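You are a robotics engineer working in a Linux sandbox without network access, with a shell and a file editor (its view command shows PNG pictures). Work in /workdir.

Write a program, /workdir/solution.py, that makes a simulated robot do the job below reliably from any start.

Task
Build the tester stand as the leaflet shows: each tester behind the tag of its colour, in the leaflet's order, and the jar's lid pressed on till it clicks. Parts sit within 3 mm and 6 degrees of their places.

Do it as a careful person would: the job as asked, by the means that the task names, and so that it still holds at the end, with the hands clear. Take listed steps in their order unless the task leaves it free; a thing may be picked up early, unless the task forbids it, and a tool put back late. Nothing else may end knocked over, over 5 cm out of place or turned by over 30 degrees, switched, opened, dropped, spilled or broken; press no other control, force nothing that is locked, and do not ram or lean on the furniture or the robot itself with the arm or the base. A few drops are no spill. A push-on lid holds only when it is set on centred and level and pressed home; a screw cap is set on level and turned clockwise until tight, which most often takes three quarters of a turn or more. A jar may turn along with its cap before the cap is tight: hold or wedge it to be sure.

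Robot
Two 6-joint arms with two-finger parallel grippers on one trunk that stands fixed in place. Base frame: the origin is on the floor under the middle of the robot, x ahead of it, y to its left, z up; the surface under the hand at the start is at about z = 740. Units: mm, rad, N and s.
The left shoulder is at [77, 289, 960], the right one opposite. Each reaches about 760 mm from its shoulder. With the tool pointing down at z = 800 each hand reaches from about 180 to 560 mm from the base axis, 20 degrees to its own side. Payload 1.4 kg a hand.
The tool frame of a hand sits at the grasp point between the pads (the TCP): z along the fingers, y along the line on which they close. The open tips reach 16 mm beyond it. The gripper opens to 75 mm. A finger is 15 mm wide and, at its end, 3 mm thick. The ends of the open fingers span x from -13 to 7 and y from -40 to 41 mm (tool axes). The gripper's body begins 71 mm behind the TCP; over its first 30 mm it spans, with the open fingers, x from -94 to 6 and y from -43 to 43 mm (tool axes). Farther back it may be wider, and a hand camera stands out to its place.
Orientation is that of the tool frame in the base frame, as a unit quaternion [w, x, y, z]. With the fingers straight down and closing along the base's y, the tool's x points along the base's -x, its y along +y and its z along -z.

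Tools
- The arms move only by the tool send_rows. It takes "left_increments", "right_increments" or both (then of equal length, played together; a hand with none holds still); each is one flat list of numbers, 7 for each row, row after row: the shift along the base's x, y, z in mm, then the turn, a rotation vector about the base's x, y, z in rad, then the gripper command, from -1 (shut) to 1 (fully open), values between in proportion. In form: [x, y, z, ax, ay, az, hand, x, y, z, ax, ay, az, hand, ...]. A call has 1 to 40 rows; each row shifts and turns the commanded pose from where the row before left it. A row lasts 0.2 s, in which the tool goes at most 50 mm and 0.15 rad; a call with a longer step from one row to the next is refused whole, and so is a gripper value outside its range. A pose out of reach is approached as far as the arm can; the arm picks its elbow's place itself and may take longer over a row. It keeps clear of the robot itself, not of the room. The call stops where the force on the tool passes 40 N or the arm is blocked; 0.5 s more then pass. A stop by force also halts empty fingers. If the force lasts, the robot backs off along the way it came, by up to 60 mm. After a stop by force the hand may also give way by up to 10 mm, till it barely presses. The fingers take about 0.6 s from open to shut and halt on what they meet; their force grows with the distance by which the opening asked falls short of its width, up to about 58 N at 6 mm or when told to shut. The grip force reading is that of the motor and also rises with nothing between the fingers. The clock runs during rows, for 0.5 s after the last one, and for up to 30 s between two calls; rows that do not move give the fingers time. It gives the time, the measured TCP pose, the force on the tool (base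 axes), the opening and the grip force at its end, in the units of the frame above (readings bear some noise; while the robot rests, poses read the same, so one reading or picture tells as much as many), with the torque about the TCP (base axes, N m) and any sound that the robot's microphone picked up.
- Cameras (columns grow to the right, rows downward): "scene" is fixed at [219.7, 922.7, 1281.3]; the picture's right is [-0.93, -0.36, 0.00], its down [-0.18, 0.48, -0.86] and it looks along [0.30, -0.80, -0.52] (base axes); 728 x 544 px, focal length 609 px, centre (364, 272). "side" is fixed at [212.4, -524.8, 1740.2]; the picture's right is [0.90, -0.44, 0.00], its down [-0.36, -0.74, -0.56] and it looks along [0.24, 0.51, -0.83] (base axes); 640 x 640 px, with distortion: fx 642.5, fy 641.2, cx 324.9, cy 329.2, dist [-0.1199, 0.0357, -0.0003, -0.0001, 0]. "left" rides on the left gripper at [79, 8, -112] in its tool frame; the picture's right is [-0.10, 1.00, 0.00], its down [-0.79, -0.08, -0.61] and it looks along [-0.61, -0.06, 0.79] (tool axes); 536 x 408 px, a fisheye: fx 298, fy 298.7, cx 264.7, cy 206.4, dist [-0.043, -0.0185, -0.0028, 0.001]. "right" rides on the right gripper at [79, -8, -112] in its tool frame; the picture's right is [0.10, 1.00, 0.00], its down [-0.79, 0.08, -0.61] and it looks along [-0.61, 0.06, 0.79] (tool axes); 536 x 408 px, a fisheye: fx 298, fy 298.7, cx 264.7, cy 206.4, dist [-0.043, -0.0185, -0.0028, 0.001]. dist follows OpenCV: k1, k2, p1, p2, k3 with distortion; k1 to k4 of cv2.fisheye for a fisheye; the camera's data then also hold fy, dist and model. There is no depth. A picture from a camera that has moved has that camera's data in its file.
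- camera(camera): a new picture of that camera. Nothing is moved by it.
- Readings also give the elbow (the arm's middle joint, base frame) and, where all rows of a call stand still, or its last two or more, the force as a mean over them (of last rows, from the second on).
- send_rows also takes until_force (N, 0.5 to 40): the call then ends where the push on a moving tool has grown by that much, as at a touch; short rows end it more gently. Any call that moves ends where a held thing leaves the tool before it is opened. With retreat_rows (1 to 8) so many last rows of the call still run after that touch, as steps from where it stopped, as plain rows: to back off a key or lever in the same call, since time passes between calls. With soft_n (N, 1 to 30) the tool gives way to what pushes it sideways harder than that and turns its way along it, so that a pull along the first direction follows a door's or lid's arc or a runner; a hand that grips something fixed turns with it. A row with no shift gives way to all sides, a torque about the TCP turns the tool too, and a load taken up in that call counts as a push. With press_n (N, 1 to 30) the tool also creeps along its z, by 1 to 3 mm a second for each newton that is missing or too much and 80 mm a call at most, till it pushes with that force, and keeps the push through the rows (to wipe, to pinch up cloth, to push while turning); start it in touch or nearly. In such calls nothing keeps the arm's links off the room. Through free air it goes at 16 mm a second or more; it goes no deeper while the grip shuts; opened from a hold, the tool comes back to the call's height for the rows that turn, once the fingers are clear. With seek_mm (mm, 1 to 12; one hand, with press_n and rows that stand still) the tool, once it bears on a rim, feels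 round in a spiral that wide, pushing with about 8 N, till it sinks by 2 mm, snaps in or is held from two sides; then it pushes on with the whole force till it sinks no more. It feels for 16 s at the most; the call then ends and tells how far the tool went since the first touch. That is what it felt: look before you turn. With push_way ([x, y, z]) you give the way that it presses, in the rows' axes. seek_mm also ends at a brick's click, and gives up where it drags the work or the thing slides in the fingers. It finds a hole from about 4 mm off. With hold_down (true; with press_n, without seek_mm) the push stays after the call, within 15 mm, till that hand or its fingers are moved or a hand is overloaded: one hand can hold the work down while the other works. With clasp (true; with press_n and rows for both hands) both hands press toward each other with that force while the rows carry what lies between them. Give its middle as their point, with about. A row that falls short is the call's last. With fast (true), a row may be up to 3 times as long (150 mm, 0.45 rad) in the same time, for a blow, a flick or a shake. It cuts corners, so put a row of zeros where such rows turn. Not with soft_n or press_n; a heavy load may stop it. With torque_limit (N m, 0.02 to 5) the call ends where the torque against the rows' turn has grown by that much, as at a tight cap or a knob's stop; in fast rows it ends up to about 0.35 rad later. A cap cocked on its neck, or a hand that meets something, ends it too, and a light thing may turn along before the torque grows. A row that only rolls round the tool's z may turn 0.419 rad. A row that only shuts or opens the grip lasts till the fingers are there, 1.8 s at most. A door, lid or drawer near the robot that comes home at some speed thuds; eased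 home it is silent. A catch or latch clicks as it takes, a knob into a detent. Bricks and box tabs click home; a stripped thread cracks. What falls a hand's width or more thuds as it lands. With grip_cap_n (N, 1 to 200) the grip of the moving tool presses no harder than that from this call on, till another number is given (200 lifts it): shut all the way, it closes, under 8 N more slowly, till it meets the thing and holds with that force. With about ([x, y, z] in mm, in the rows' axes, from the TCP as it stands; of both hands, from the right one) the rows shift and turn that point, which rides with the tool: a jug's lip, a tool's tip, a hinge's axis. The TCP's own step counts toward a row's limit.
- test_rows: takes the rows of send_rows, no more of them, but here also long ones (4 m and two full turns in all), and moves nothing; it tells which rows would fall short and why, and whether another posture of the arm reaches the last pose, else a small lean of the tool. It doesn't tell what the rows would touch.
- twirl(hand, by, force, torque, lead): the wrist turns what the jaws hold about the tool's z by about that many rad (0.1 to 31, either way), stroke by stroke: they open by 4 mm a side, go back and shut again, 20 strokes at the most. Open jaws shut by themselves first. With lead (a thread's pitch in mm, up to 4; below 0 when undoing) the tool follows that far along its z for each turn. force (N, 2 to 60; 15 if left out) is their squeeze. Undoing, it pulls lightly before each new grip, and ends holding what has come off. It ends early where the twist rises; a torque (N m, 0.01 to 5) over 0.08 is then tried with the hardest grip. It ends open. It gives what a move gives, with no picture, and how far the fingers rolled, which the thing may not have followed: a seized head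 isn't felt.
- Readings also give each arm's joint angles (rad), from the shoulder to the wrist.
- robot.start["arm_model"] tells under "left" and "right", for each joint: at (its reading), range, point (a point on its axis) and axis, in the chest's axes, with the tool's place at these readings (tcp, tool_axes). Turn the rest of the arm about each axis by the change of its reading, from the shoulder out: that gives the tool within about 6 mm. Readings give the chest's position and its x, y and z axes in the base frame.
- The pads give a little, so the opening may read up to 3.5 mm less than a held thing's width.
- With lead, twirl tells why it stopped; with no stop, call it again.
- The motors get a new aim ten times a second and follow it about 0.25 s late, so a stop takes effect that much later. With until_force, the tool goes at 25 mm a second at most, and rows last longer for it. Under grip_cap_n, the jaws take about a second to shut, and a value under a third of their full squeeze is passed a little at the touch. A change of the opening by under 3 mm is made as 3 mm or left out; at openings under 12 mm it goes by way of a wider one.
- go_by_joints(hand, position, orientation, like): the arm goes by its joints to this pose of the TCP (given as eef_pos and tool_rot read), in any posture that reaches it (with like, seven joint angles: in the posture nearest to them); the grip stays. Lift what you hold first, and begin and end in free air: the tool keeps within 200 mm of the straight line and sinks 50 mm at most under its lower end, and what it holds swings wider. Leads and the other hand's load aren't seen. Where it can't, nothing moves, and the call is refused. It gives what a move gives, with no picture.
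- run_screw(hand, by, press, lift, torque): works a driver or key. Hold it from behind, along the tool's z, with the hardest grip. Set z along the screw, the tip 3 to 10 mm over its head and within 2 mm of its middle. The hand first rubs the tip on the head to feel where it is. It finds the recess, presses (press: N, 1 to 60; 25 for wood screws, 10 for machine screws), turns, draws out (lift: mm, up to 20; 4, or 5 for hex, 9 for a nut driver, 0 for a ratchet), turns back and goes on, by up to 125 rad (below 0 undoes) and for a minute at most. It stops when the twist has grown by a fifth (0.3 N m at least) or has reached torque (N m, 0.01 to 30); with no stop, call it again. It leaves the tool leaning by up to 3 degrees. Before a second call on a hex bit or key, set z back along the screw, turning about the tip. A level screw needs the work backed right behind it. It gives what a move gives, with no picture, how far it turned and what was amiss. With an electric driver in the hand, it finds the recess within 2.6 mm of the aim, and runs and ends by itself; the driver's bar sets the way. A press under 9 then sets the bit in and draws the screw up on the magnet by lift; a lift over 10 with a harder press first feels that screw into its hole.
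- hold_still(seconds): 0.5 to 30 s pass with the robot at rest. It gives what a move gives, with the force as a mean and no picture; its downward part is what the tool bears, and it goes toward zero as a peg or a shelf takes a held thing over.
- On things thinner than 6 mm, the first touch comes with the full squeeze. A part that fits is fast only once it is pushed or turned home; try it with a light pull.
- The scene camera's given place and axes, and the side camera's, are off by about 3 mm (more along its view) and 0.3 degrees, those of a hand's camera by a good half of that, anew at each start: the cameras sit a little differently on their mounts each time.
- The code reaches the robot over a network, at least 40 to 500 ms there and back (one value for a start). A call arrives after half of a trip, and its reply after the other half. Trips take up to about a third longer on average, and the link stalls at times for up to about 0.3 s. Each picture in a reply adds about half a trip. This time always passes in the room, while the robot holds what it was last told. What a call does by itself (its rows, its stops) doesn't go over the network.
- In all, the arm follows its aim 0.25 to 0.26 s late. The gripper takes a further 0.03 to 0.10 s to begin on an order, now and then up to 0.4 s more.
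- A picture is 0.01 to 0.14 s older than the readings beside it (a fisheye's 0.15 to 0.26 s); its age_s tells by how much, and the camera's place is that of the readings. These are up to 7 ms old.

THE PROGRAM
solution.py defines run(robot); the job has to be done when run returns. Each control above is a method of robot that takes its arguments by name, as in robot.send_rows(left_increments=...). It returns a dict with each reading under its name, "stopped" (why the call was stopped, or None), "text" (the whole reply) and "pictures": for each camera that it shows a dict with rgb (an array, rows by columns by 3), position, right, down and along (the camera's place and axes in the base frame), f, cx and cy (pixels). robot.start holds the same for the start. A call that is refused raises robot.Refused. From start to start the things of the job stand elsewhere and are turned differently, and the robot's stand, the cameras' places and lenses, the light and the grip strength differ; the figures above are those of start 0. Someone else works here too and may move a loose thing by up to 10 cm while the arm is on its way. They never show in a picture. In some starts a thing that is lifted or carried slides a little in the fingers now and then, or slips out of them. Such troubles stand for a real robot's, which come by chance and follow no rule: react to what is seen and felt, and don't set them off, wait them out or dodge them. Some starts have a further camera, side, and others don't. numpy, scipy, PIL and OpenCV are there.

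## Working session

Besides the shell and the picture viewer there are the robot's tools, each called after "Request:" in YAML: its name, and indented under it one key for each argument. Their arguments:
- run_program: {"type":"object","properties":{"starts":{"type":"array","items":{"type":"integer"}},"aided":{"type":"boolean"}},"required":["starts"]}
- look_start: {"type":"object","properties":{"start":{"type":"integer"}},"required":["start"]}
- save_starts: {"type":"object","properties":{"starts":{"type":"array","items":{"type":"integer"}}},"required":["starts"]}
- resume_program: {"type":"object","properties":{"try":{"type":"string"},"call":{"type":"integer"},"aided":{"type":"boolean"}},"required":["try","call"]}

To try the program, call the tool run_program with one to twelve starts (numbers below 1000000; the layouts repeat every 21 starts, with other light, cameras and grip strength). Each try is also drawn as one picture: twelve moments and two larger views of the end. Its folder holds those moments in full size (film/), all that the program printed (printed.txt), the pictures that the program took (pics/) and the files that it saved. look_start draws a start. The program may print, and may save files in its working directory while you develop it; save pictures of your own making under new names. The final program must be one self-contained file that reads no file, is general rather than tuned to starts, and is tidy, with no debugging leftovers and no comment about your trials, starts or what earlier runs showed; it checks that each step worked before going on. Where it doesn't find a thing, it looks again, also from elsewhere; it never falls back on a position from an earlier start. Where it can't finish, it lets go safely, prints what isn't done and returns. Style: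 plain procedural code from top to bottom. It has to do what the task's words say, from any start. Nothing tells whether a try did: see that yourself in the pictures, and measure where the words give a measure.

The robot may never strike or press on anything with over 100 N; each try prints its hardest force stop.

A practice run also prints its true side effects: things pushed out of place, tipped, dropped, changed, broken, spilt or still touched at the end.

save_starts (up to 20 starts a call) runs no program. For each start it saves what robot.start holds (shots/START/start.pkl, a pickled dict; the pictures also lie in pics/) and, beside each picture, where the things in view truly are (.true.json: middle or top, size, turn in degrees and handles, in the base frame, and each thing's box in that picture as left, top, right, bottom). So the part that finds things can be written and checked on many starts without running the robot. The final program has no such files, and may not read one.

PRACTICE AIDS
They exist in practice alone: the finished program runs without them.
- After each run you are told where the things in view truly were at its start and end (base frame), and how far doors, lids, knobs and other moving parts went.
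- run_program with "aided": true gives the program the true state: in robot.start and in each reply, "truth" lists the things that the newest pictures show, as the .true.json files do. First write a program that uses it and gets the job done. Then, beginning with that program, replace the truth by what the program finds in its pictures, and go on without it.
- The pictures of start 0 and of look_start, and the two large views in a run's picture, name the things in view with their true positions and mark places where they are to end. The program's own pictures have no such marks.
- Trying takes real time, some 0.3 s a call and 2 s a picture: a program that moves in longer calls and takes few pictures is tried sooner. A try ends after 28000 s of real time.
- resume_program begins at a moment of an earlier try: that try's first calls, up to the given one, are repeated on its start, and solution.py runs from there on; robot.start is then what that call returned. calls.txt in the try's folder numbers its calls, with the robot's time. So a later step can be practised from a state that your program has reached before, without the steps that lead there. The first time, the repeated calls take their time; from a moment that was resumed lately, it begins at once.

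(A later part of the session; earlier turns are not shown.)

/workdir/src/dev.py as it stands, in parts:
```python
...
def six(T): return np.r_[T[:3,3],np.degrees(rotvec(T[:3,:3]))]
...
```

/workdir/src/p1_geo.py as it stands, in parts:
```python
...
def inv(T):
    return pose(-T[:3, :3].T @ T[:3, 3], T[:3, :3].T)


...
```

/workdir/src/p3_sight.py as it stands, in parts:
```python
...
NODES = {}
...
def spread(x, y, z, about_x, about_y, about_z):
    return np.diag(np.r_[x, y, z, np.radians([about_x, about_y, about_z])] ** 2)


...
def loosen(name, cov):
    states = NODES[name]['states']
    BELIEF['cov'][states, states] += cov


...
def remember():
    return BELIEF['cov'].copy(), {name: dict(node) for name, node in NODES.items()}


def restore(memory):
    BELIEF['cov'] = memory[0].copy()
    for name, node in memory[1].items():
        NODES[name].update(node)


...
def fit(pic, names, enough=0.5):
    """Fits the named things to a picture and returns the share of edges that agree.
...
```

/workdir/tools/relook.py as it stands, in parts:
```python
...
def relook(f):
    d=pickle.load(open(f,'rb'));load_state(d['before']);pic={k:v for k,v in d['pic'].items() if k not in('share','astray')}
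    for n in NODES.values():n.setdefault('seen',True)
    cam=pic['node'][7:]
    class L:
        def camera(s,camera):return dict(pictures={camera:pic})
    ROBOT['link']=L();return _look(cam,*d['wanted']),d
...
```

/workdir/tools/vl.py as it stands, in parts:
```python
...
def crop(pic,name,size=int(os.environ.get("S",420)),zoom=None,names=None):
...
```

```bash
cd /workdir && cat src/p8_drag.py src/p9_job.py src/dev.py dev/r5.py; cat b.sh lg.sh; cat tools/vr.py; cat tools/lib.py
```

```text
# ----------------------------------------------- bringing the plinth in reach
# The plinth is too heavy to lift. A hand pinches the wall beside a slot and
# slides it; value iteration over x, y and yaw chooses the strokes.

GRID_LOW, GRID_STEP, GRID_SIZE = np.array([245, -130, -180.0]), np.array([15, 15, 10.0]), (27, 32, 36)
HANDLES = [np.array([x, y, 26.5]) for x in (-107.1, 107.1) for y in (-18, 76)]
STAGES = (25, 50, 75, 100, 125, 150)
SLIDING_FORCE, FRICTION_RADIUS = 14.5, 135.0


def cell(states):
    index = np.round((states - GRID_LOW) / GRID_STEP).astype(int)
    return np.ravel_multi_index(index.T, GRID_SIZE, ('clip', 'clip', 'wrap'))


def turned(states, x, y):
    """The points at x and y on plinths that stand at x, y and yaw."""
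    c, s = np.cos(np.radians(states[:, 2])), np.sin(np.radians(states[:, 2]))
    return states[:, :2] + np.c_[c * x - s * y, s * x + c * y]


def crowding(states):
    """What it costs for the plinth to come near other things or the table's edge."""
    free, origin = np.ones((500, 500), np.uint8), np.array([0, -400])
    free[:, :60], free[:, 358:] = 0, 0
    for name in things():
        if name != 'plinth' and NODES[name]['parent'] is None:
            outline = (apply(where(name), NODES[name]['shape']['skin'])[:, :2] - origin) / 2
            cv2.fillConvexPoly(free, cv2.convexHull(outline.astype(np.int32)), 0)
    field = 2 * (cv2.distanceTransform(free, cv2.DIST_L2, 5) - cv2.distanceTransform(1 - free, cv2.DIST_L2, 5))
    room = np.full(len(states), 60.0)
    for f, side in itertools.product(np.linspace(-1, 1, 15), (-1, 1)):
        for x, y in ((115 * f, 95 * side), (115 * side, 95 * f)):
            column, row = np.clip((turned(states, x, y) - origin) / 2, 0, 499).astype(int).T
            room = np.minimum(room, field[row, column])
    return (np.maximum(48 - room, 0) / 26) ** 3


def misplacement(states):
    """What it costs for the plinth to be off the spot between the trays where both hands reach it."""
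    y = np.clip(np.mean([where(tray)[1, 3] for tray in STOCK]) - 10, 30, 145)
    off = np.c_[states[:, :2] - (412 - y / 9, y), wrap(states[:, 2] + 45)]
    return ((off / (15, 35, 11)) ** 4).sum(1)


def plinth_state():
    return np.array([[*where('plinth')[:2, 3], yaw_of(where('plinth'))]])


def can_pinch(states, handle):
    """A rough test of reach, for each hand and each way round."""
    at, answers = turned(states, *handle[:2]), []
    for hand, flip in itertools.product(HANDS, (90, -90)):
        out, heading = at - ARM[hand]['base'][:2], np.radians(states[:, 2] + flip)
        way = np.c_[np.cos(heading), np.sin(heading)]
        ahead = (way * unit(out)).sum(1)
        wrist = np.where(ahead > 0.3, -50, 45)[:, None] * way
        answers.append((ahead > -0.25) & (abs(norm(out + wrist) - 355) < 150)
                       & (at[:, 0] + np.minimum(wrist, -85 * way)[:, 0] > 225))
    return np.array(answers)


def slide(handle, way, length):
    """The plinth's motion, in its own frame, when a handle is drawn along a line.

    Gives x, y and yaw for every 5 mm, and the force that this takes.
    """
    state, course, forces = np.zeros((1, 3)), [], []
    for _ in range(length // 5):
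        lever = (turned(state, -handle[1], handle[0]) - state[:, :2])[0] / FRICTION_RADIUS
        move = np.linalg.solve(np.eye(2) + np.outer(lever, lever), way)
        state = state + 5 * np.r_[move, np.degrees(lever @ move / FRICTION_RADIUS)]
        course.append(state[0])
        forces.append(SLIDING_FORCE * move / np.sqrt(move @ way))
    return np.array(course), np.array(forces)


STROKES = [(k, np.array([np.cos(a), np.sin(a)]), length) for k in range(len(HANDLES))
           for a in np.radians(range(0, 360, 20)) for length in STAGES]


def stroke_ends(states):
    """For each stroke, its handle and the states in which it ends."""
    for k, way, length in STROKES:
        if length == STAGES[0]:
            course = slide(HANDLES[k], way, STAGES[-1])[0]
        x, y, yaw = course[length // 5 - 1]
        yield k, length, np.c_[turned(states, x, y), states[:, 2] + yaw]


def stroke_table(states, crowd, reach):
    """For each stroke from each state: its cost and the cell in which it ends."""
    costs, ends = [], []
    for k, length, end in stroke_ends(states):
        if length == STAGES[0]:
            cost, able = np.ones(len(states)), reach[k][:, cell(states)]
        end = cell(end)
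        cost, able = cost + 0.08 + 0.4 * crowd[end], able & reach[k][:, end]
        costs.append(np.where(able.any(0), cost, 1e6).astype(np.float32))
        ends.append(end.astype(np.int32))
    return np.array(costs), np.array(ends)


def plan_strokes():
    """The strokes that are worth making from where the plinth stands, best first."""
    grid = GRID_LOW + GRID_STEP * np.indices(GRID_SIZE).reshape(3, -1).T
    crowd, reach = crowding(grid), [can_pinch(grid, handle) for handle in HANDLES]
    costs, ends = stroke_table(grid, crowd, reach)
    value = (misplacement(grid) + crowd).astype(np.float32)
    for _ in range(14):
        onward = (costs + value[ends]).min(0)
        value = np.minimum(value, onward)
    costs, ends = stroke_table(plinth_state(), crowd, reach)
    states = np.vstack([plinth_state()] + [end for _, _, end in stroke_ends(plinth_state())])
    staying = misplacement(states) + crowding(states)
    total = costs[:, 0] + np.minimum(onward[ends[:, 0]], staying[1:])
    worth = min(staying[0] - 0.5, total.min() + 10)
    return [STROKES[k] for k in np.argsort(total) if total[k] < worth]


def stroke_poses(handle, way, length):
    """The plinth's poses along a stroke, and the forces on it."""
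    W, (course, forces) = where('plinth'), slide(handle, way, length)
    return [W] + [W @ shift(x, y) @ turn(z=yaw) for x, y, yaw in course], forces @ W[:3, :2].T


def choose_pinch(handle, poses):
    options, items = [], obstacles('plinth')
    for hand, heading, tilt in itertools.product(HANDS, (90, -90), (0, 15, 30, 40)):
        grasp = pose(handle) @ pointing(heading, tilt)
        worst = min(merit(hand, W @ grasp, 21, items) for W in poses[::5])
        options.append((worst - tilt / 30, worst, hand, grasp))
    return max(options, key=lambda option: option[0])[1:]


def drag(hand, grasp, poses, forces):
    grip(hand, 'plinth', grasp, 21, 16)
    moved = where(hand) @ inv(poses[0] @ grasp)
    path = joint_path(hand, [moved @ W @ grasp for W in poses[:1] * 3 + poses[2::2] + poses[-1:] * 3])
    forces = [0.4 * forces[0], 0.8 * forces[0], forces[0], *forces[1::2], 0.8 * forces[-1], 0.4 * forces[-1], 0 * UP]
    hang('plinth', hand)
    drive(hand, path, [spring(hand, q, force) for q, force in zip(path, forces)])
    set_fingers(hand, 0)
    W = where('plinth')
    put('plinth', None, shift(*W[:2, 3], TABLE) @ turn(z=yaw_of(W)), on_surface(8, 5))
    let_go(hand, 21)
    expect(hand, 'plinth')


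def stroke():
    """Makes the best stroke that a hand can reach; returns whether there was one."""
    for k, way, length in plan_strokes():
        poses, forces = stroke_poses(HANDLES[k], way, length)
        worst, hand, grasp = choose_pinch(HANDLES[k], poses)
        if worst > 1:
            log('STROKE', hand, k, length, six(poses[0])[[0, 1, 5]], six(poses[-1])[[0, 1, 5]])
            park(other(hand))
            drag(hand, grasp, poses, forces)
            return True
    return False


def bring_plinth():
    for _ in range(20):
        try:
            find_lost('plinth')
            if not stroke():
                break
        except Trouble as why:
            log('TROUBLE', why)
    find_lost('plinth')
    if misplacement(plinth_state())[0] > 100:
        raise Trouble('the plinth could not be brought within reach')


# ----------------------------------------------------------------- the job

def build(hand, name):
    """Puts one part in its place, starting again from wherever a trouble leaves it."""
    for _ in range(6):
        try:
            find_lost(BASES[name], name)
            if not held(hand):
                pick(hand, name)
            insert(hand, name)
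            release(hand, name)
            return
        except Trouble as why:
            log('TROUBLE', why)
            last = why
    raise last


def survey():
    for name in [name for name, node in NODES.items() if node['lost']]:
        find(name)


# ---------------------------------------------------------------- dev only
import pickle,time,os,json
np.set_printoptions(precision=2,suppress=True,linewidth=200)
DEV=dict(calls=0,pics=0,t0=time.time())
class Link:
    def __init__(s,robot): s.r=robot;s.start=robot.start;s.Refused=robot.Refused
    def __getattr__(s,k):
        def f(**kw):
            DEV['calls']+=1;r=getattr(s.r,k)(**kw)
            if 'truth' in r:DEV['truth']=r['truth']
            if k!='camera' and (r.get('stopped') or 'short' in r['text']):log('!!',r['stopped'],[l for l in r['text'].split('\n') if 'short' in l])
            return r
        return f
def log(*a):
    with open('log.txt','a') as f:print('[%d %ds]'%(DEV['calls'],time.time()-DEV['t0']),*a,file=f)
def overlay(pic,names=None,k=1.5):
    it=scenery();s=edge_samples(pic,names or things(),it);d,q=find_edges(pic,s,2)
    im=cv2.resize(pic['rgb'][...,::-1],None,fx=k,fy=k,interpolation=cv2.INTER_CUBIC);im=np.clip(im*1.2,0,255).astype(np.uint8)
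    for u,dd,qq in zip(s['pixel'],d,q):
        cv2.circle(im,tuple(np.round(((u+.5)*k-.5)*16).astype(int)),10,(0,255,0) if qq>0 and abs(dd)<1 else (0,0,255),-1,cv2.LINE_AA,4)
    return np.ascontiguousarray(im[::-1,::-1]) if pic.get('model')=='fisheye' else im
def state():
    return dict(nodes={n:{k:v for k,v in d.items() if k!='shape'} for n,d in NODES.items()},cov=BELIEF['cov'],arm=ARM,robot={k:v for k,v in ROBOT.items() if k not in('link','reply')},calls=DEV['calls'])
def load_state(st):
    NODES.clear();ARM.clear()
    for n,d in st['nodes'].items():NODES[n]=dict(d,shape=SHAPES.get(n if n in SHAPES else n.split()[0]))
    BELIEF['cov']=st['cov'];ARM.update(st['arm']);[a.setdefault('stops',a['range']+[[-.5],[.2]]) for a in ARM.values()];[a.setdefault('mount',NODES['camera '+h]['T']) for h,a in ARM.items()];ROBOT.update(st['robot']);DEV['calls']=st['calls']
def checkpoint(tag):
    pickle.dump(state(),open('ck_%s.pkl'%tag.replace(' ','_'),'wb'));log('== checkpoint',tag,'call',DEV['calls'])
_look=look
def look(camera,*wanted,**kw):
    before=pickle.dumps(state());t=time.process_time();pic=_look(camera,*wanted,**kw)
    pickle.dump(dict(before=pickle.loads(before),after=state(),pic={k:v for k,v in pic.items() if isinstance(k,str)},wanted=wanted,truth=DEV.get('truth')),open('look_%04d.pkl'%DEV['calls'],'wb'))
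    log('look',camera,{str(k):round(float(v),2) for k,v in pic['share'].items()},'%.1fs'%(time.process_time()-t))
    return pic
def six(T): return np.r_[T[:3,3],np.degrees(rotvec(T[:3,:3]))]
def from_truth(tr):
    P=lambda t:shift(*t['centre'][:2],t['foot_top_z'][0])@turn(z=t['yaw'])
    g=lambda n:[P(t) for t in tr if n in t['name']]
    declare_things()
    for n,T in (('plinth',g('plinth')[0]),('left tray',g('name board')[0]@shift(z=-8)),('right tray',g('red tester')[0]@shift(z=-8))):
        put(n,None,T,on_surface(1,1));NODES[n]['lost']=False
    for n,T in zip(('step 1','step 2'),sorted(g('wooden'),key=lambda T:T[0,3])):
        par='left tray' if T[2,3]>743 else None;put(n,par,inv(where(par))@T,on_surface(1,1));NODES[n]['lost']=False
def true_error(name):
    tr=DEV.get('truth') or [];P=lambda t:shift(*t['centre'][:2],t['foot_top_z'][0])@turn(z=t['yaw'])
    pl=[P(t) for t in tr if 'plinth' in t['name']]
    if not pl:return None
    c=[(norm(np.array(t['centre'])[:2]-where(name)[:2,3])+abs(t['foot_top_z'][0]-where(name)[2,3]),k) for k,t in enumerate(tr) if all(w in t['name'] or w.isdigit() for w in name.split())]
    if not c:return None
    t=tr[min(c)[1]];return six(inv(pl[0]@inv(where('plinth'))@ideal_seat(name))@P(t))[[0,1,2,5]],t['tilt']
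_send=send
def send(hand,commands,grips=None,**kw):
    a=ARM[hand];q0=a['read'].copy();r=_send(hand,commands,grips,**kw)
    with open('sends.pkl','ab') as f:pickle.dump(dict(call=DEV['calls'],hand=hand,q0=q0,cmd=np.array(commands),q1=a['read'].copy(),held=held(hand),by=sys._getframe(2).f_code.co_name,force=ROBOT['reply'][hand+'_contact_force']),f)
    return r
import sys
def resume(robot,path):
    ROBOT['link']=Link(robot);load_state(pickle.load(open('/workdir/runs/'+path,'rb')));ROBOT['reply']=robot.start
def report():
    tr=DEV['start truth'] or [];P=lambda t:shift(*t['centre'][:2],t['foot_top_z'][0])@turn(z=t['yaw'])
    o=[]
    for n,key,T in (('plinth','plinth',np.eye(4)),('left tray','name board',shift(z=8)),('right tray','red tester',shift(z=8)),('step 1','wooden',np.eye(4)),('step 2','wooden',np.eye(4))):
        c=[apart(where(n)@T,P(t)) for t in tr if key in t['name']]
        o.append(n[:2]+(' %d/%d'%min(c) if c and not NODES[n]['lost'] else ' --'))
    for n in ('cup','jar','lid'):o.append('%s %s %s'%(n,(NODES[n]['parent'] or 'T')[0],'--' if NODES[n]['lost'] else NODES[n]['T'][:2,3].round().astype(int).tolist()))
    log('FOUND',' | '.join(o))
def run(robot):
    DEV['start truth']=robot.start.get('truth')
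    connect(Link(robot));declare_things()
    try:
        survey();report();checkpoint('found')
        bring_plinth();checkpoint('dragged')
        for name,hand,_,_ in build_order()[:-1]:
            build(hand,name);checkpoint(name)
    except Trouble as e:log('GAVE UP',e)
#!/bin/sh
cat src/p[0-9]*.py src/dev.py "$@" > solution.py && python -c "import ast;ast.parse(open('solution.py').read())"
#!/bin/sh
# lg.sh RUN PATTERN-to-drop
grep -Ev "${2:-checkpoint}" runs/$1*/log.txt | sed -E "s/  +/ /g; s/\[ /[/g; s/ \]/]/g; s/array//; s/[{}']//g; s/ [0-9.]+s$//; s/^\[([0-9]+) [0-9]+s\]/\1/" | cut -c1-170
# vr.py RUN call[:name[:zoom]] : like vl.py, after fitting again with the present code
exec(open('/workdir/tools/vl.py').read().split("if __name__")[0]);exec(open('/workdir/tools/relook.py').read().split("if __name__")[0].split('\n',2)[2])
ims=[]
for a in sys.argv[2:]:
    a=a.split(':');pic,d=relook(glob.glob(f'/workdir/runs/{sys.argv[1]}*/look_{int(a[0]):04d}.pkl')[0]);name=(a[1] if len(a)>1 and a[1] else d['wanted'][0]).replace('_',' ')
    print(a[0],{k:round(float(v),2) for k,v in pic['share'].items()},six(inv(d['before']['nodes'][name]['T'])@NODES[name]['T']))
    im=crop(pic,name,zoom=float(a[2]) if len(a)>2 else None);cv2.putText(im,a[0],(4,16),0,.55,(255,255,255));ims.append(im)
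cv2.imwrite('/workdir/viz/v.png',np.hstack(ims))
import sys,glob,os
sys.path[:0]=['/workdir/tools']
_src=''.join(open(f).read() for f in sorted(glob.glob('/workdir/src/p[0-9]*.py')))+open('/workdir/src/dev.py').read()
exec(compile(_src,'all','exec'))
from mont import mont
def log(*a): print(*a)
def truth(s):
    T={}
    for f in glob.glob(f'/workdir/shots/{s}/pics/*.true.json'):
        for t in json.load(open(f))['things']: T[(t['name'],tuple(t['centre']))]=t
    return [t for k,t in sorted(T.items())]
class Fake:
    def __init__(s,n): s.start=pickle.load(open(f'/workdir/shots/{n}/start.pkl','rb'))
    def camera(s,camera): return dict(pictures={camera:s.start['pictures'][camera]})
def begin(n,tr=True):
    NODES.clear();ARM.clear();BELIEF['cov']=np.zeros((0,0));connect(Fake(n))
    if tr:from_truth(truth(n))
def draw(eye,at,f=500,size=(420,340),balls=None):
    eye,at=np.array(eye,float),np.array(at,float);z=unit(at-eye);x=unit(np.cross(z,UP));C=pose(eye,np.c_[x,np.cross(z,x),z])
    pic=dict(f=f,cx=size[0]/2,cy=size[1]/2);uv=np.stack(np.meshgrid(np.arange(size[0]),np.arange(size[1])),-1).reshape(-1,2)
    im=cast(list(scenery().values()),eye,sight_line(pic,uv)@C[:3,:3].T)[1].reshape(size[1],size[0],3)[...,::-1].astype(np.uint8).copy()
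    for b in ([] if balls is None else balls):
        P=apply(inv(C),b[:3]);cv2.circle(im,tuple(project(pic,P).astype(int)),int(b[3]*f/norm(P)),(0,0,255))
    return im
def worst(balls,skip=()):
    o=[(gap(balls,[(NODES[n]['shape'],where(n))]),n) for n in things() if n not in skip and lineage(n)[-1] not in HANDS]+[(gap(balls,[f]),'furn%d'%k) for k,f in enumerate(FURNITURE)]
    return [(round(float(a),1),n) for a,n in sorted(o)[:3]]
def pose_arm(h,T,op=None):
    ARM[h]['read']=solve(h,T)[0]-NODES[h]['T']
    if op is not None:ARM[h]['opening']=op
```

```bash
cd /workdir && cat tools/relook.py tools/vl.py; ./lg.sh 017 | sed -n '/dragged/,$p' | head -5; grep -n "" runs/017_start10/log.txt | sed -n '/dragged/,$p' | cut -c1-200 | head -90
```

```text
# relook.py RUN [every] : mean shares when the saved looks are fitted again
exec(open('/workdir/tools/lib.py').read())
from collections import defaultdict
def relook(f):
    d=pickle.load(open(f,'rb'));load_state(d['before']);pic={k:v for k,v in d['pic'].items() if k not in('share','astray')}
    for n in NODES.values():n.setdefault('seen',True)
    cam=pic['node'][7:]
    class L:
        def camera(s,camera):return dict(pictures={camera:pic})
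    ROBOT['link']=L();return _look(cam,*d['wanted']),d
if __name__=='__main__':
    acc=defaultdict(list);t=time.time()
    for a in sys.argv[1:]:
        r,k=(a+':1').split(':')[:2]
        for f in sorted(glob.glob(f'/workdir/runs/{r}*/look_*.pkl'))[::int(k)]:
            for n,v in relook(f)[0]['share'].items():
                if v>-1:acc[kind_of(n)].append(v)
    print(' | '.join('%s n%d %.2f/%.2f'%(n,len(v),np.percentile(v,15),np.mean(v)) for n,v in acc.items()),'%.0fs'%(time.time()-t))
# vl.py RUN call[:name[:zoom]] ...  -> viz/v.png ; raw crop beside overlay crop
exec(open('/workdir/tools/lib.py').read())
def getlook(run,call,which='after'):
    d=pickle.load(open(glob.glob(f'/workdir/runs/{run}*/look_{int(call):04d}.pkl')[0],'rb'));load_state(d[which]);return d
def crop(pic,name,size=int(os.environ.get("S",420)),zoom=None,names=None):
    C=where(pic['node']);f=NODES[name]['shape'];px=project(pic,apply(inv(C)@where(name),f['skin']));c=(px.min(0)+px.max(0))/2
    w=zoom or max(50,(px.max(0)-px.min(0)).max()*1.5);k=size/w;o=c-w/2
    M=np.array([[k,0,-k*o[0]],[0,k,-k*o[1]]]);raw=cv2.warpAffine(pic['rgb'][...,::-1],M,(size,size),flags=cv2.INTER_CUBIC)
    raw=(255*(raw/255.)**.8).astype(np.uint8);im=raw.copy()
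    s=edge_samples(pic,names or things(),scenery(),2);d,q=find_edges(pic,s,2)
    for u,dd,qq in zip(s['pixel'],d,q):cv2.circle(im,tuple(np.round((u-o)*k*16).astype(int)),16,(0,255,0) if qq>0 and abs(dd)<1 else (0,0,255),-1,cv2.LINE_AA,4)
    if pic.get('model')=='fisheye':raw,im=raw[::-1,::-1],im[::-1,::-1]
    return np.ascontiguousarray(np.vstack([raw,im]))
if __name__=='__main__':
    ims=[]
    for a in sys.argv[2:]:
        a=a.split(':');d=getlook(sys.argv[1],a[0]);name=(a[1] if len(a)>1 and a[1] else d['wanted'][0]).replace('_',' ')
        im=crop(dict(d['pic']),name,zoom=float(a[2]) if len(a)>2 else None);cv2.putText(im,a[0],(4,16),0,.55,(255,255,255));ims.append(im)
    cv2.imwrite('/workdir/viz/v.png',np.hstack(ims))
211:[304 321s] == checkpoint dragged call 304
212:[304 321s] PICK side 1 [8.8  9.8  9.89] [  0.  50. 108.] 40.0
213:[306 323s] look left {'left tray': 0.89, 'side 1': 0.86} 0.4s
214:[309 325s] look left {'left tray': 0.83, 'side 1': 0.4} 0.4s
215:[309 325s] TROUBLE the side 1 is not where it was
216:[310 327s] look scene {'left tray': 0.8, 'plinth': 0.9, 'right tray': 0.95} 0.7s
217:[310 328s]    guess side 1 [633. 474.   0.] 0.77 78 103
218:[310 328s]    guess side 1 [715. 497.  50.] -1.0 3 27
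219:[310 328s]    guess side 1 [736. 447.  50.] -1.0 0 37
220:[310 328s]    guess side 1 [729. 475.  50.] -1.0 2 12
221:[310 328s]    guess side 1 [715. 454.  50.] -1.0 1 33
222:[310 329s]    guess side 1 [694. 405. 155.] 0.19 29 99
223:[310 329s]    guess side 1 [597. 556.  53.] 0.49 79 50
224:[311 331s] look side {'right tray': 0.73, 'left tray': 0.82, 'plinth': 0.88} 0.7s
225:[311 332s]    guess side 1 [634. 474.  -0.] 0.82 51 63
226:[311 332s]    guess side 1 [646. 510. 176.] 0.59 33 35
227:[311 332s]    guess side 1 [635. 477.  -0.] 0.86 46 59
228:[311 332s]    guess side 1 [652. 595. 170.] -1.0 13 35
229:[311 332s]    guess side 1 [616. 356. 163.] 0.32 82 82
230:[311 332s]    guess side 1 [647. 490. 154.] 0.42 40 44
231:[311 333s]    guess side 1 [657. 409. 162.] 0.55 25 59
232:[311 333s] PICK side 1 [7.79 8.79 9.89] [  0.  50. 108.] 40.0
233:[313 334s] look left {'left tray': 0.81, 'side 1': 0.58} 0.3s
234:[315 336s] look left {'left tray': 0.84, 'side 1': 0.69} 0.3s
235:[320 337s] shut [-0.18  0.99 -3.11  0.02 -0.22  0.09] 19.2
236:[321 339s] watch right 0.6 [456.86  13.83 888.69 -70.81 119.06  29.33]
237:[325 345s] look left {'right tray': 0.79, 'plinth': 0.98, 'left tray': 0.94, 'side 1': 0.88} 0.5s
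238:[327 347s] look right {'plinth': 0.97, 'left tray': 0.87, 'side 1': 0.48} 0.5s
239:[328 348s] look left {'right tray': 0.92, 'plinth': 0.75, 'left tray': 0.97, 'side 1': 0.52} 0.5s
240:[328 349s]   SLID side 1 0.74 [-0.93  0.08 -0.21 -0.54  2.32 -0.29]
241:[331 350s] aimed [-1.46 -1.11 -1.26 -0.13  0.25 -0.23]
242:[331 350s] == checkpoint side 1 aim call 331
243:[332 352s] pressed [14.63 13.65 11.66  1.36 -2.65  0.9 ] 13.2
244:[333 354s] wiggled [13.82  2.   10.3   0.17 -2.44  0.44] 10.6
245:[337 356s] look right {'plinth': 0.96, 'left tray': 0.9, 'side 1': 0.69} 0.5s
246:[338 358s] look left {'right tray': 0.91, 'plinth': 1.0, 'left tray': 0.98, 'side 1': 0.78} 0.5s
247:[341 359s] aimed [ 0.48  0.84  0.84  0.25 -0.13 -0.13]
248:[341 359s] == checkpoint side 1 aim call 341
249:[342 361s] pressed [-0.32 -0.86 -0.72 -0.13  0.49 -0.3 ] -0.5
250:[344 363s] relaxed [ 0.1  -1.03 -0.   -0.31  0.19 -0.3 ]
251:[347 365s] look right {'plinth': 0.96, 'left tray': 0.89, 'side 1': 0.74} 0.5s
252:[348 366s] look left {'right tray': 0.91, 'plinth': 0.85, 'left tray': 0.92, 'side 1': 0.7} 0.5s
253:[348 366s] DONE side 1 [-0.09  0.08 -0.2  -0.07  0.06 -0.16] lean 0.1 (array([ 0.04, -0.12,  0.  ,  0.  ]), 0)
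254:[348 366s] == checkpoint side 1 call 348
255:[348 366s] PICK side 2 [7.4  9.4  9.83] [  0.  50. 108.] 50.0
256:[350 369s] look left {'left tray': 0.84, 'side 2': 0.85} 0.3s
257:[352 370s] look left {'left tray': 0.91, 'side 2': 0.9} 0.2s
258:[356 372s] shut [-1.03  1.09 -1.53  0.09 -0.06 -0.07] 19.2
259:[357 373s] watch right 0.64 None
260:[359 377s] look left {'left tray': 0.86, 'right tray': 0.89, 'plinth': 0.99, 'side 2': 0.7} 0.7s
261:[361 379s] look right {'plinth': 0.9, 'left tray': 0.94, 'side 2': 0.84} 0.5s
262:[362 381s] look left {'left tray': 0.8, 'right tray': 0.9, 'plinth': 0.9, 'side 2': 0.78} 0.6s
263:[365 383s] aimed [ 0.14  0.06 -0.22 -0.02  0.04  0.05]
264:[365 383s] == checkpoint side 2 aim call 365
265:[366 385s] pressed [-0.54  0.15 -1.08  0.14  0.36 -0.12] -0.9
266:[368 387s] relaxed [ 0.41  0.28 -0.4  -0.1  -0.07  0.08]
267:[371 389s] look right {'plinth': 0.88, 'left tray': 0.95, 'side 2': 0.74} 0.5s
268:[372 390s] look left {'left tray': 0.86, 'right tray': 0.93, 'plinth': 0.81, 'side 2': 0.73} 0.6s
269:[372 390s] DONE side 2 [-0.22  0.48 -0.05  0.16  0.09  0.02] lean 0.1 (array([0.33, 0.94, 0.  , 0.  ]), 0)
270:[372 390s] == checkpoint side 2 call 372
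271:[372 390s] PICK step 1 [5.69 5.69 9.98] [ 0.  0. 19.] 15.0
272:[374 394s] look left {'left tray': 0.83, 'plinth': 0.63, 'step 1': 0.71} 0.5s
273:[374 394s]    guess step 1 [528. 415. -88.] 0.71 346 490
274:[374 394s]    guess step 1 [529. 415.  91.] 0.33 328 489
275:[377 396s] look left {'left tray': 0.77, 'step 1': 0.71} 0.4s
276:[382 399s] shut [ 0.61  0.65 -1.77 -0.04 -0.09  0.2 ] 47.3
277:[383 400s] watch right 0.31 [302.37  -6.35 978.12 -56.91 124.88  23.57]
278:[386 405s] look left {'right tray': 0.88, 'plinth': 0.95, 'left tray': 0.96, 'step 1': 1.0} 0.6s
279:[388 407s] look right {'plinth': 0.87, 'left tray': 0.93, 'right tray': 0.98, 'step 1': 0.95} 0.6s
280:[389 409s] look left {'plinth': 0.99, 'right tray': 0.79, 'left tray': 0.97, 'step 1': 0.99} 0.6s
281:[392 410s] aimed [ 0.03 -1.15 -0.05  0.18  0.02 -0.25]
282:[392 410s] == checkpoint step 1 aim call 392
283:[393 413s] pressed [-0.17  0.06  6.34 -0.18 -0.02  0.05] 6.5
284:[394 415s] wiggled [-0.05 -1.47 -0.41 -0.07  0.01 -0.05] -0.4
285:[396 417s] relaxed [ 0.23  0.03  0.13 -0.16 -0.13  0.05]
286:[399 419s] look right {'plinth': 0.93, 'left tray': 0.94, 'right tray': 0.98, 'step 1': 0.66} 0.5s
287:[400 420s] look left {'plinth': 0.99, 'right tray': 0.83, 'left tray': 0.95, 'step 1': 0.85} 0.6s
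288:[400 420s] DONE step 1 [ 0.37  0.1  -0.22 -0.06 -0.01 -0.05] lean 0.1 (array([ 0.17,  0.29,  0.  , -0.  ]), 0)
289:[400 420s] == checkpoint step 1 call 400
290:[400 420s] PICK step 2 [-0.31 -0.31  9.91] [ 0.  0. 19.] 15.0
291:[402 423s] look left {'left tray': 0.65, 'plinth': 1.0, 'step 2': 0.64} 0.5s
292:[402 423s]    guess step 2 [452. 412. -88.] 0.64 385 485
293:[402 424s]    guess step 2 [452. 412.  92.] 0.19 385 484
294:[404 425s] look left {'left tray': 0.88, 'plinth': 1.0, 'step 2': 0.68} 0.4s
295:[407 427s] shut [ 1.08  0.17 -2.56  0.21 -0.01  0.16] 47.2
296:[408 428s] watch right 0.43 None
297:[410 432s] look left {'plinth': 0.99, 'right tray': 0.91, 'left tray': 0.8, 'step 2': 0.99} 0.7s
298:[412 435s] look right {'plinth': 0.76, 'left tray': 0.97, 'right tray': 0.97, 'step 2': 0.88} 0.5s
299:[413 436s] look left {'plinth': 0.99, 'right tray': 0.92, 'left tray': 0.84, 'step 2': 0.97} 0.6s
300:[416 437s] aimed [-0.75 -1.75 -0.08  0.12  0.17 -0.11]
```

```bash
cd /workdir && S=520 python tools/vr.py 017 309 327 328
```

```text
309 {'left tray': 0.85, 'side 1': 0.68} [-0.02 -0.01  0.01 -0.01 -0.01  0.02]
327 {'plinth': 0.97, 'left tray': 0.93, 'side 1': 0.52} [-1.14  0.27  0.25  0.1   0.48  0.74]
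328 {'right tray': 0.9, 'plinth': 0.75, 'left tray': 0.96, 'side 1': 0.7} [-0.59  0.32  0.27  0.13  0.17  0.13]
```

View /workdir/viz/v.png

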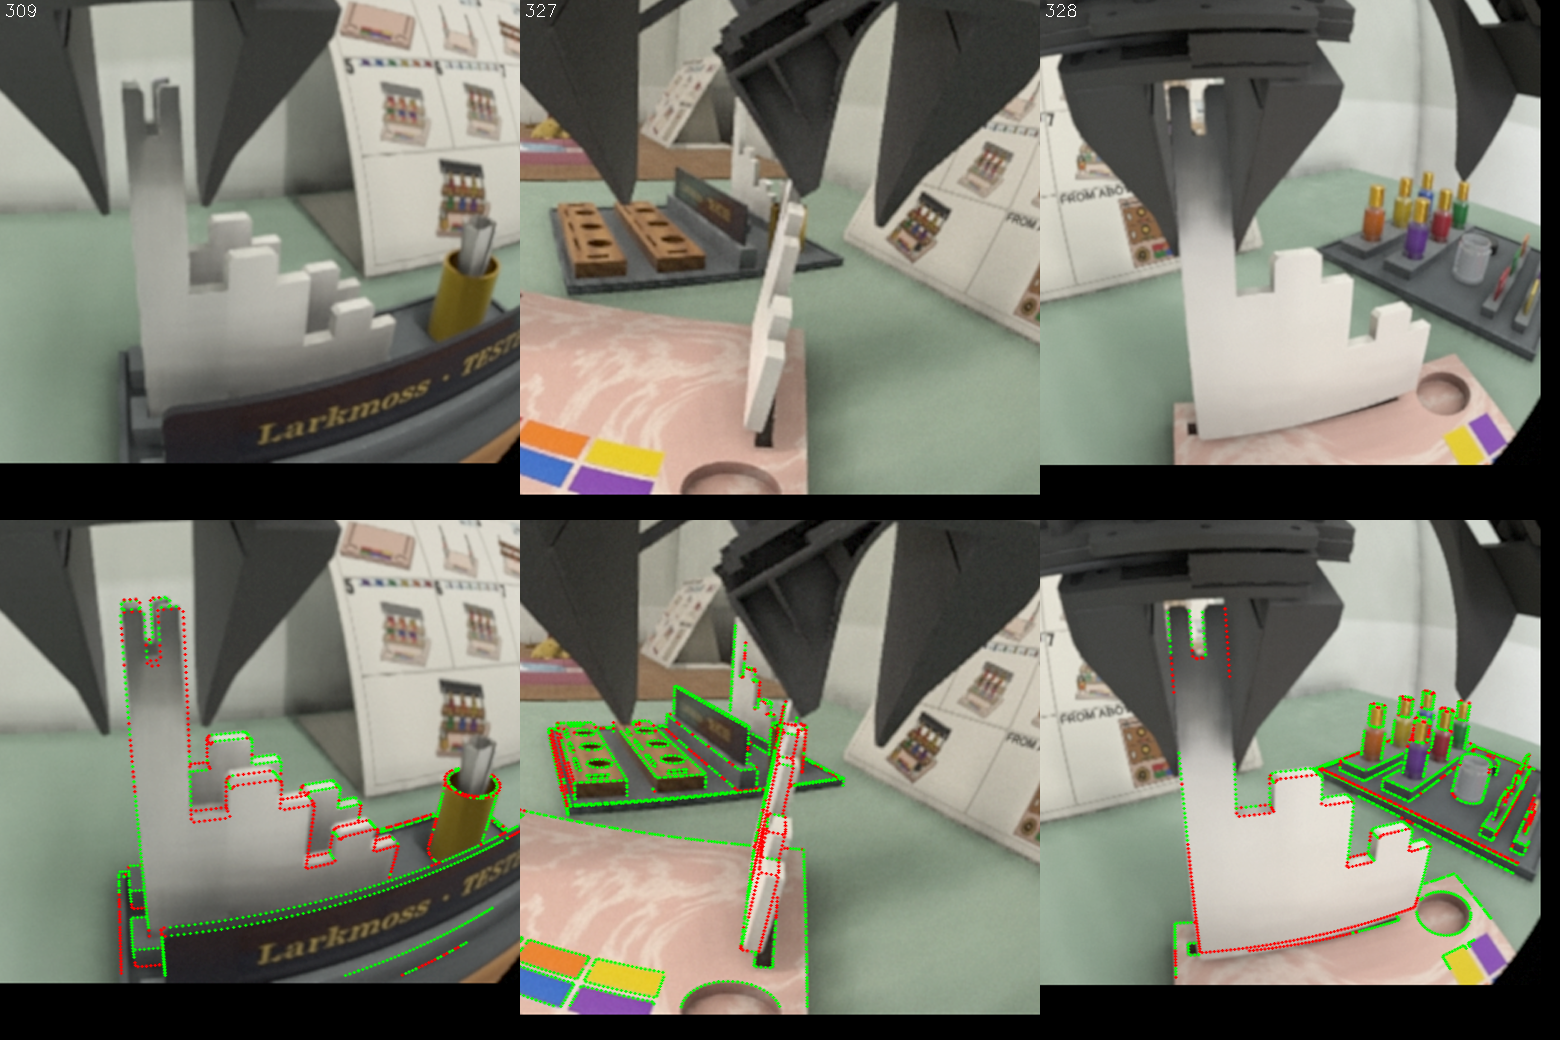

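```bash
cd /workdir && cat > tools/t18.py <<'E'
exec(open('/workdir/tools/vl.py').read().split("if __name__")[0]);exec(open('/workdir/tools/relook.py').read().split("if __name__")[0].split('\n',2)[2])
ims=[]
for a in sys.argv[2:]:
    a=a.split(':');pic,d=relook(glob.glob(f'/workdir/runs/{sys.argv[1]}*/look_{int(a[0]):04d}.pkl')[0]);name=(a[1] if len(a)>1 and a[1] else d['wanted'][0]).replace('_',' ')
    T0=NODES[name]['T'].copy();m=remember()
    for k in (1,2,4):
        restore(m);loosen(name,spread(k,k,k,k,k,k));sh=fit(pic,[name]);print(a[0],k,round(pic['share'][name],2),round(sh,2),six(inv(T0)@NODES[name]['T']))
    im=crop(pic,name);ims.append(im)
cv2.imwrite('/workdir/viz/v.png',np.hstack(ims))
E
S=500 python tools/t18.py 017 306 309 315 327 328; S=500 python tools/t18.py 017 309 327 328 >/dev/null
```

```text
306 1 0.94 0.94 [-0.49  0.2   0.5  -0.07 -0.13  0.06]
306 2 0.94 0.93 [-0.84  0.33  0.63 -0.01  0.01  0.28]
306 4 0.94 0.93 [-1.01  0.31  0.64 -0.02  0.12  0.39]
309 1 0.67 0.96 [ 0.64  0.3   0.38  0.14  2.18 -0.23]
309 2 0.67 0.96 [ 0.42 -0.18 -0.14 -0.01  3.27 -0.3 ]
309 4 0.67 0.96 [-0.47 -0.28 -0.16 -0.03  4.26  0.08]
315 1 0.74 0.96 [-0.99  0.45  1.1  -0.31  0.43 -0.03]
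315 2 0.74 0.98 [-3.19  0.98  1.73 -0.13  1.47  0.99]
315 4 0.74 0.98 [-5.14  1.1   2.03 -0.07  2.79  1.88]
327 1 0.53 0.82 [-0.06  0.16  0.68  1.17  2.1   1.24]
327 2 0.53 0.83 [0.01 1.23 0.73 1.7  2.15 1.32]
327 4 0.53 0.82 [0.06 2.8  0.41 2.05 2.2  1.42]
328 1 0.7 0.92 [-3.22  0.72  0.59  0.29  1.98  1.36]
328 2 0.7 0.92 [-4.24  0.95  0.83  0.37  2.51  2.03]
328 4 0.7 0.93 [-4.36  0.96  0.86  0.38  2.6   2.09]
```

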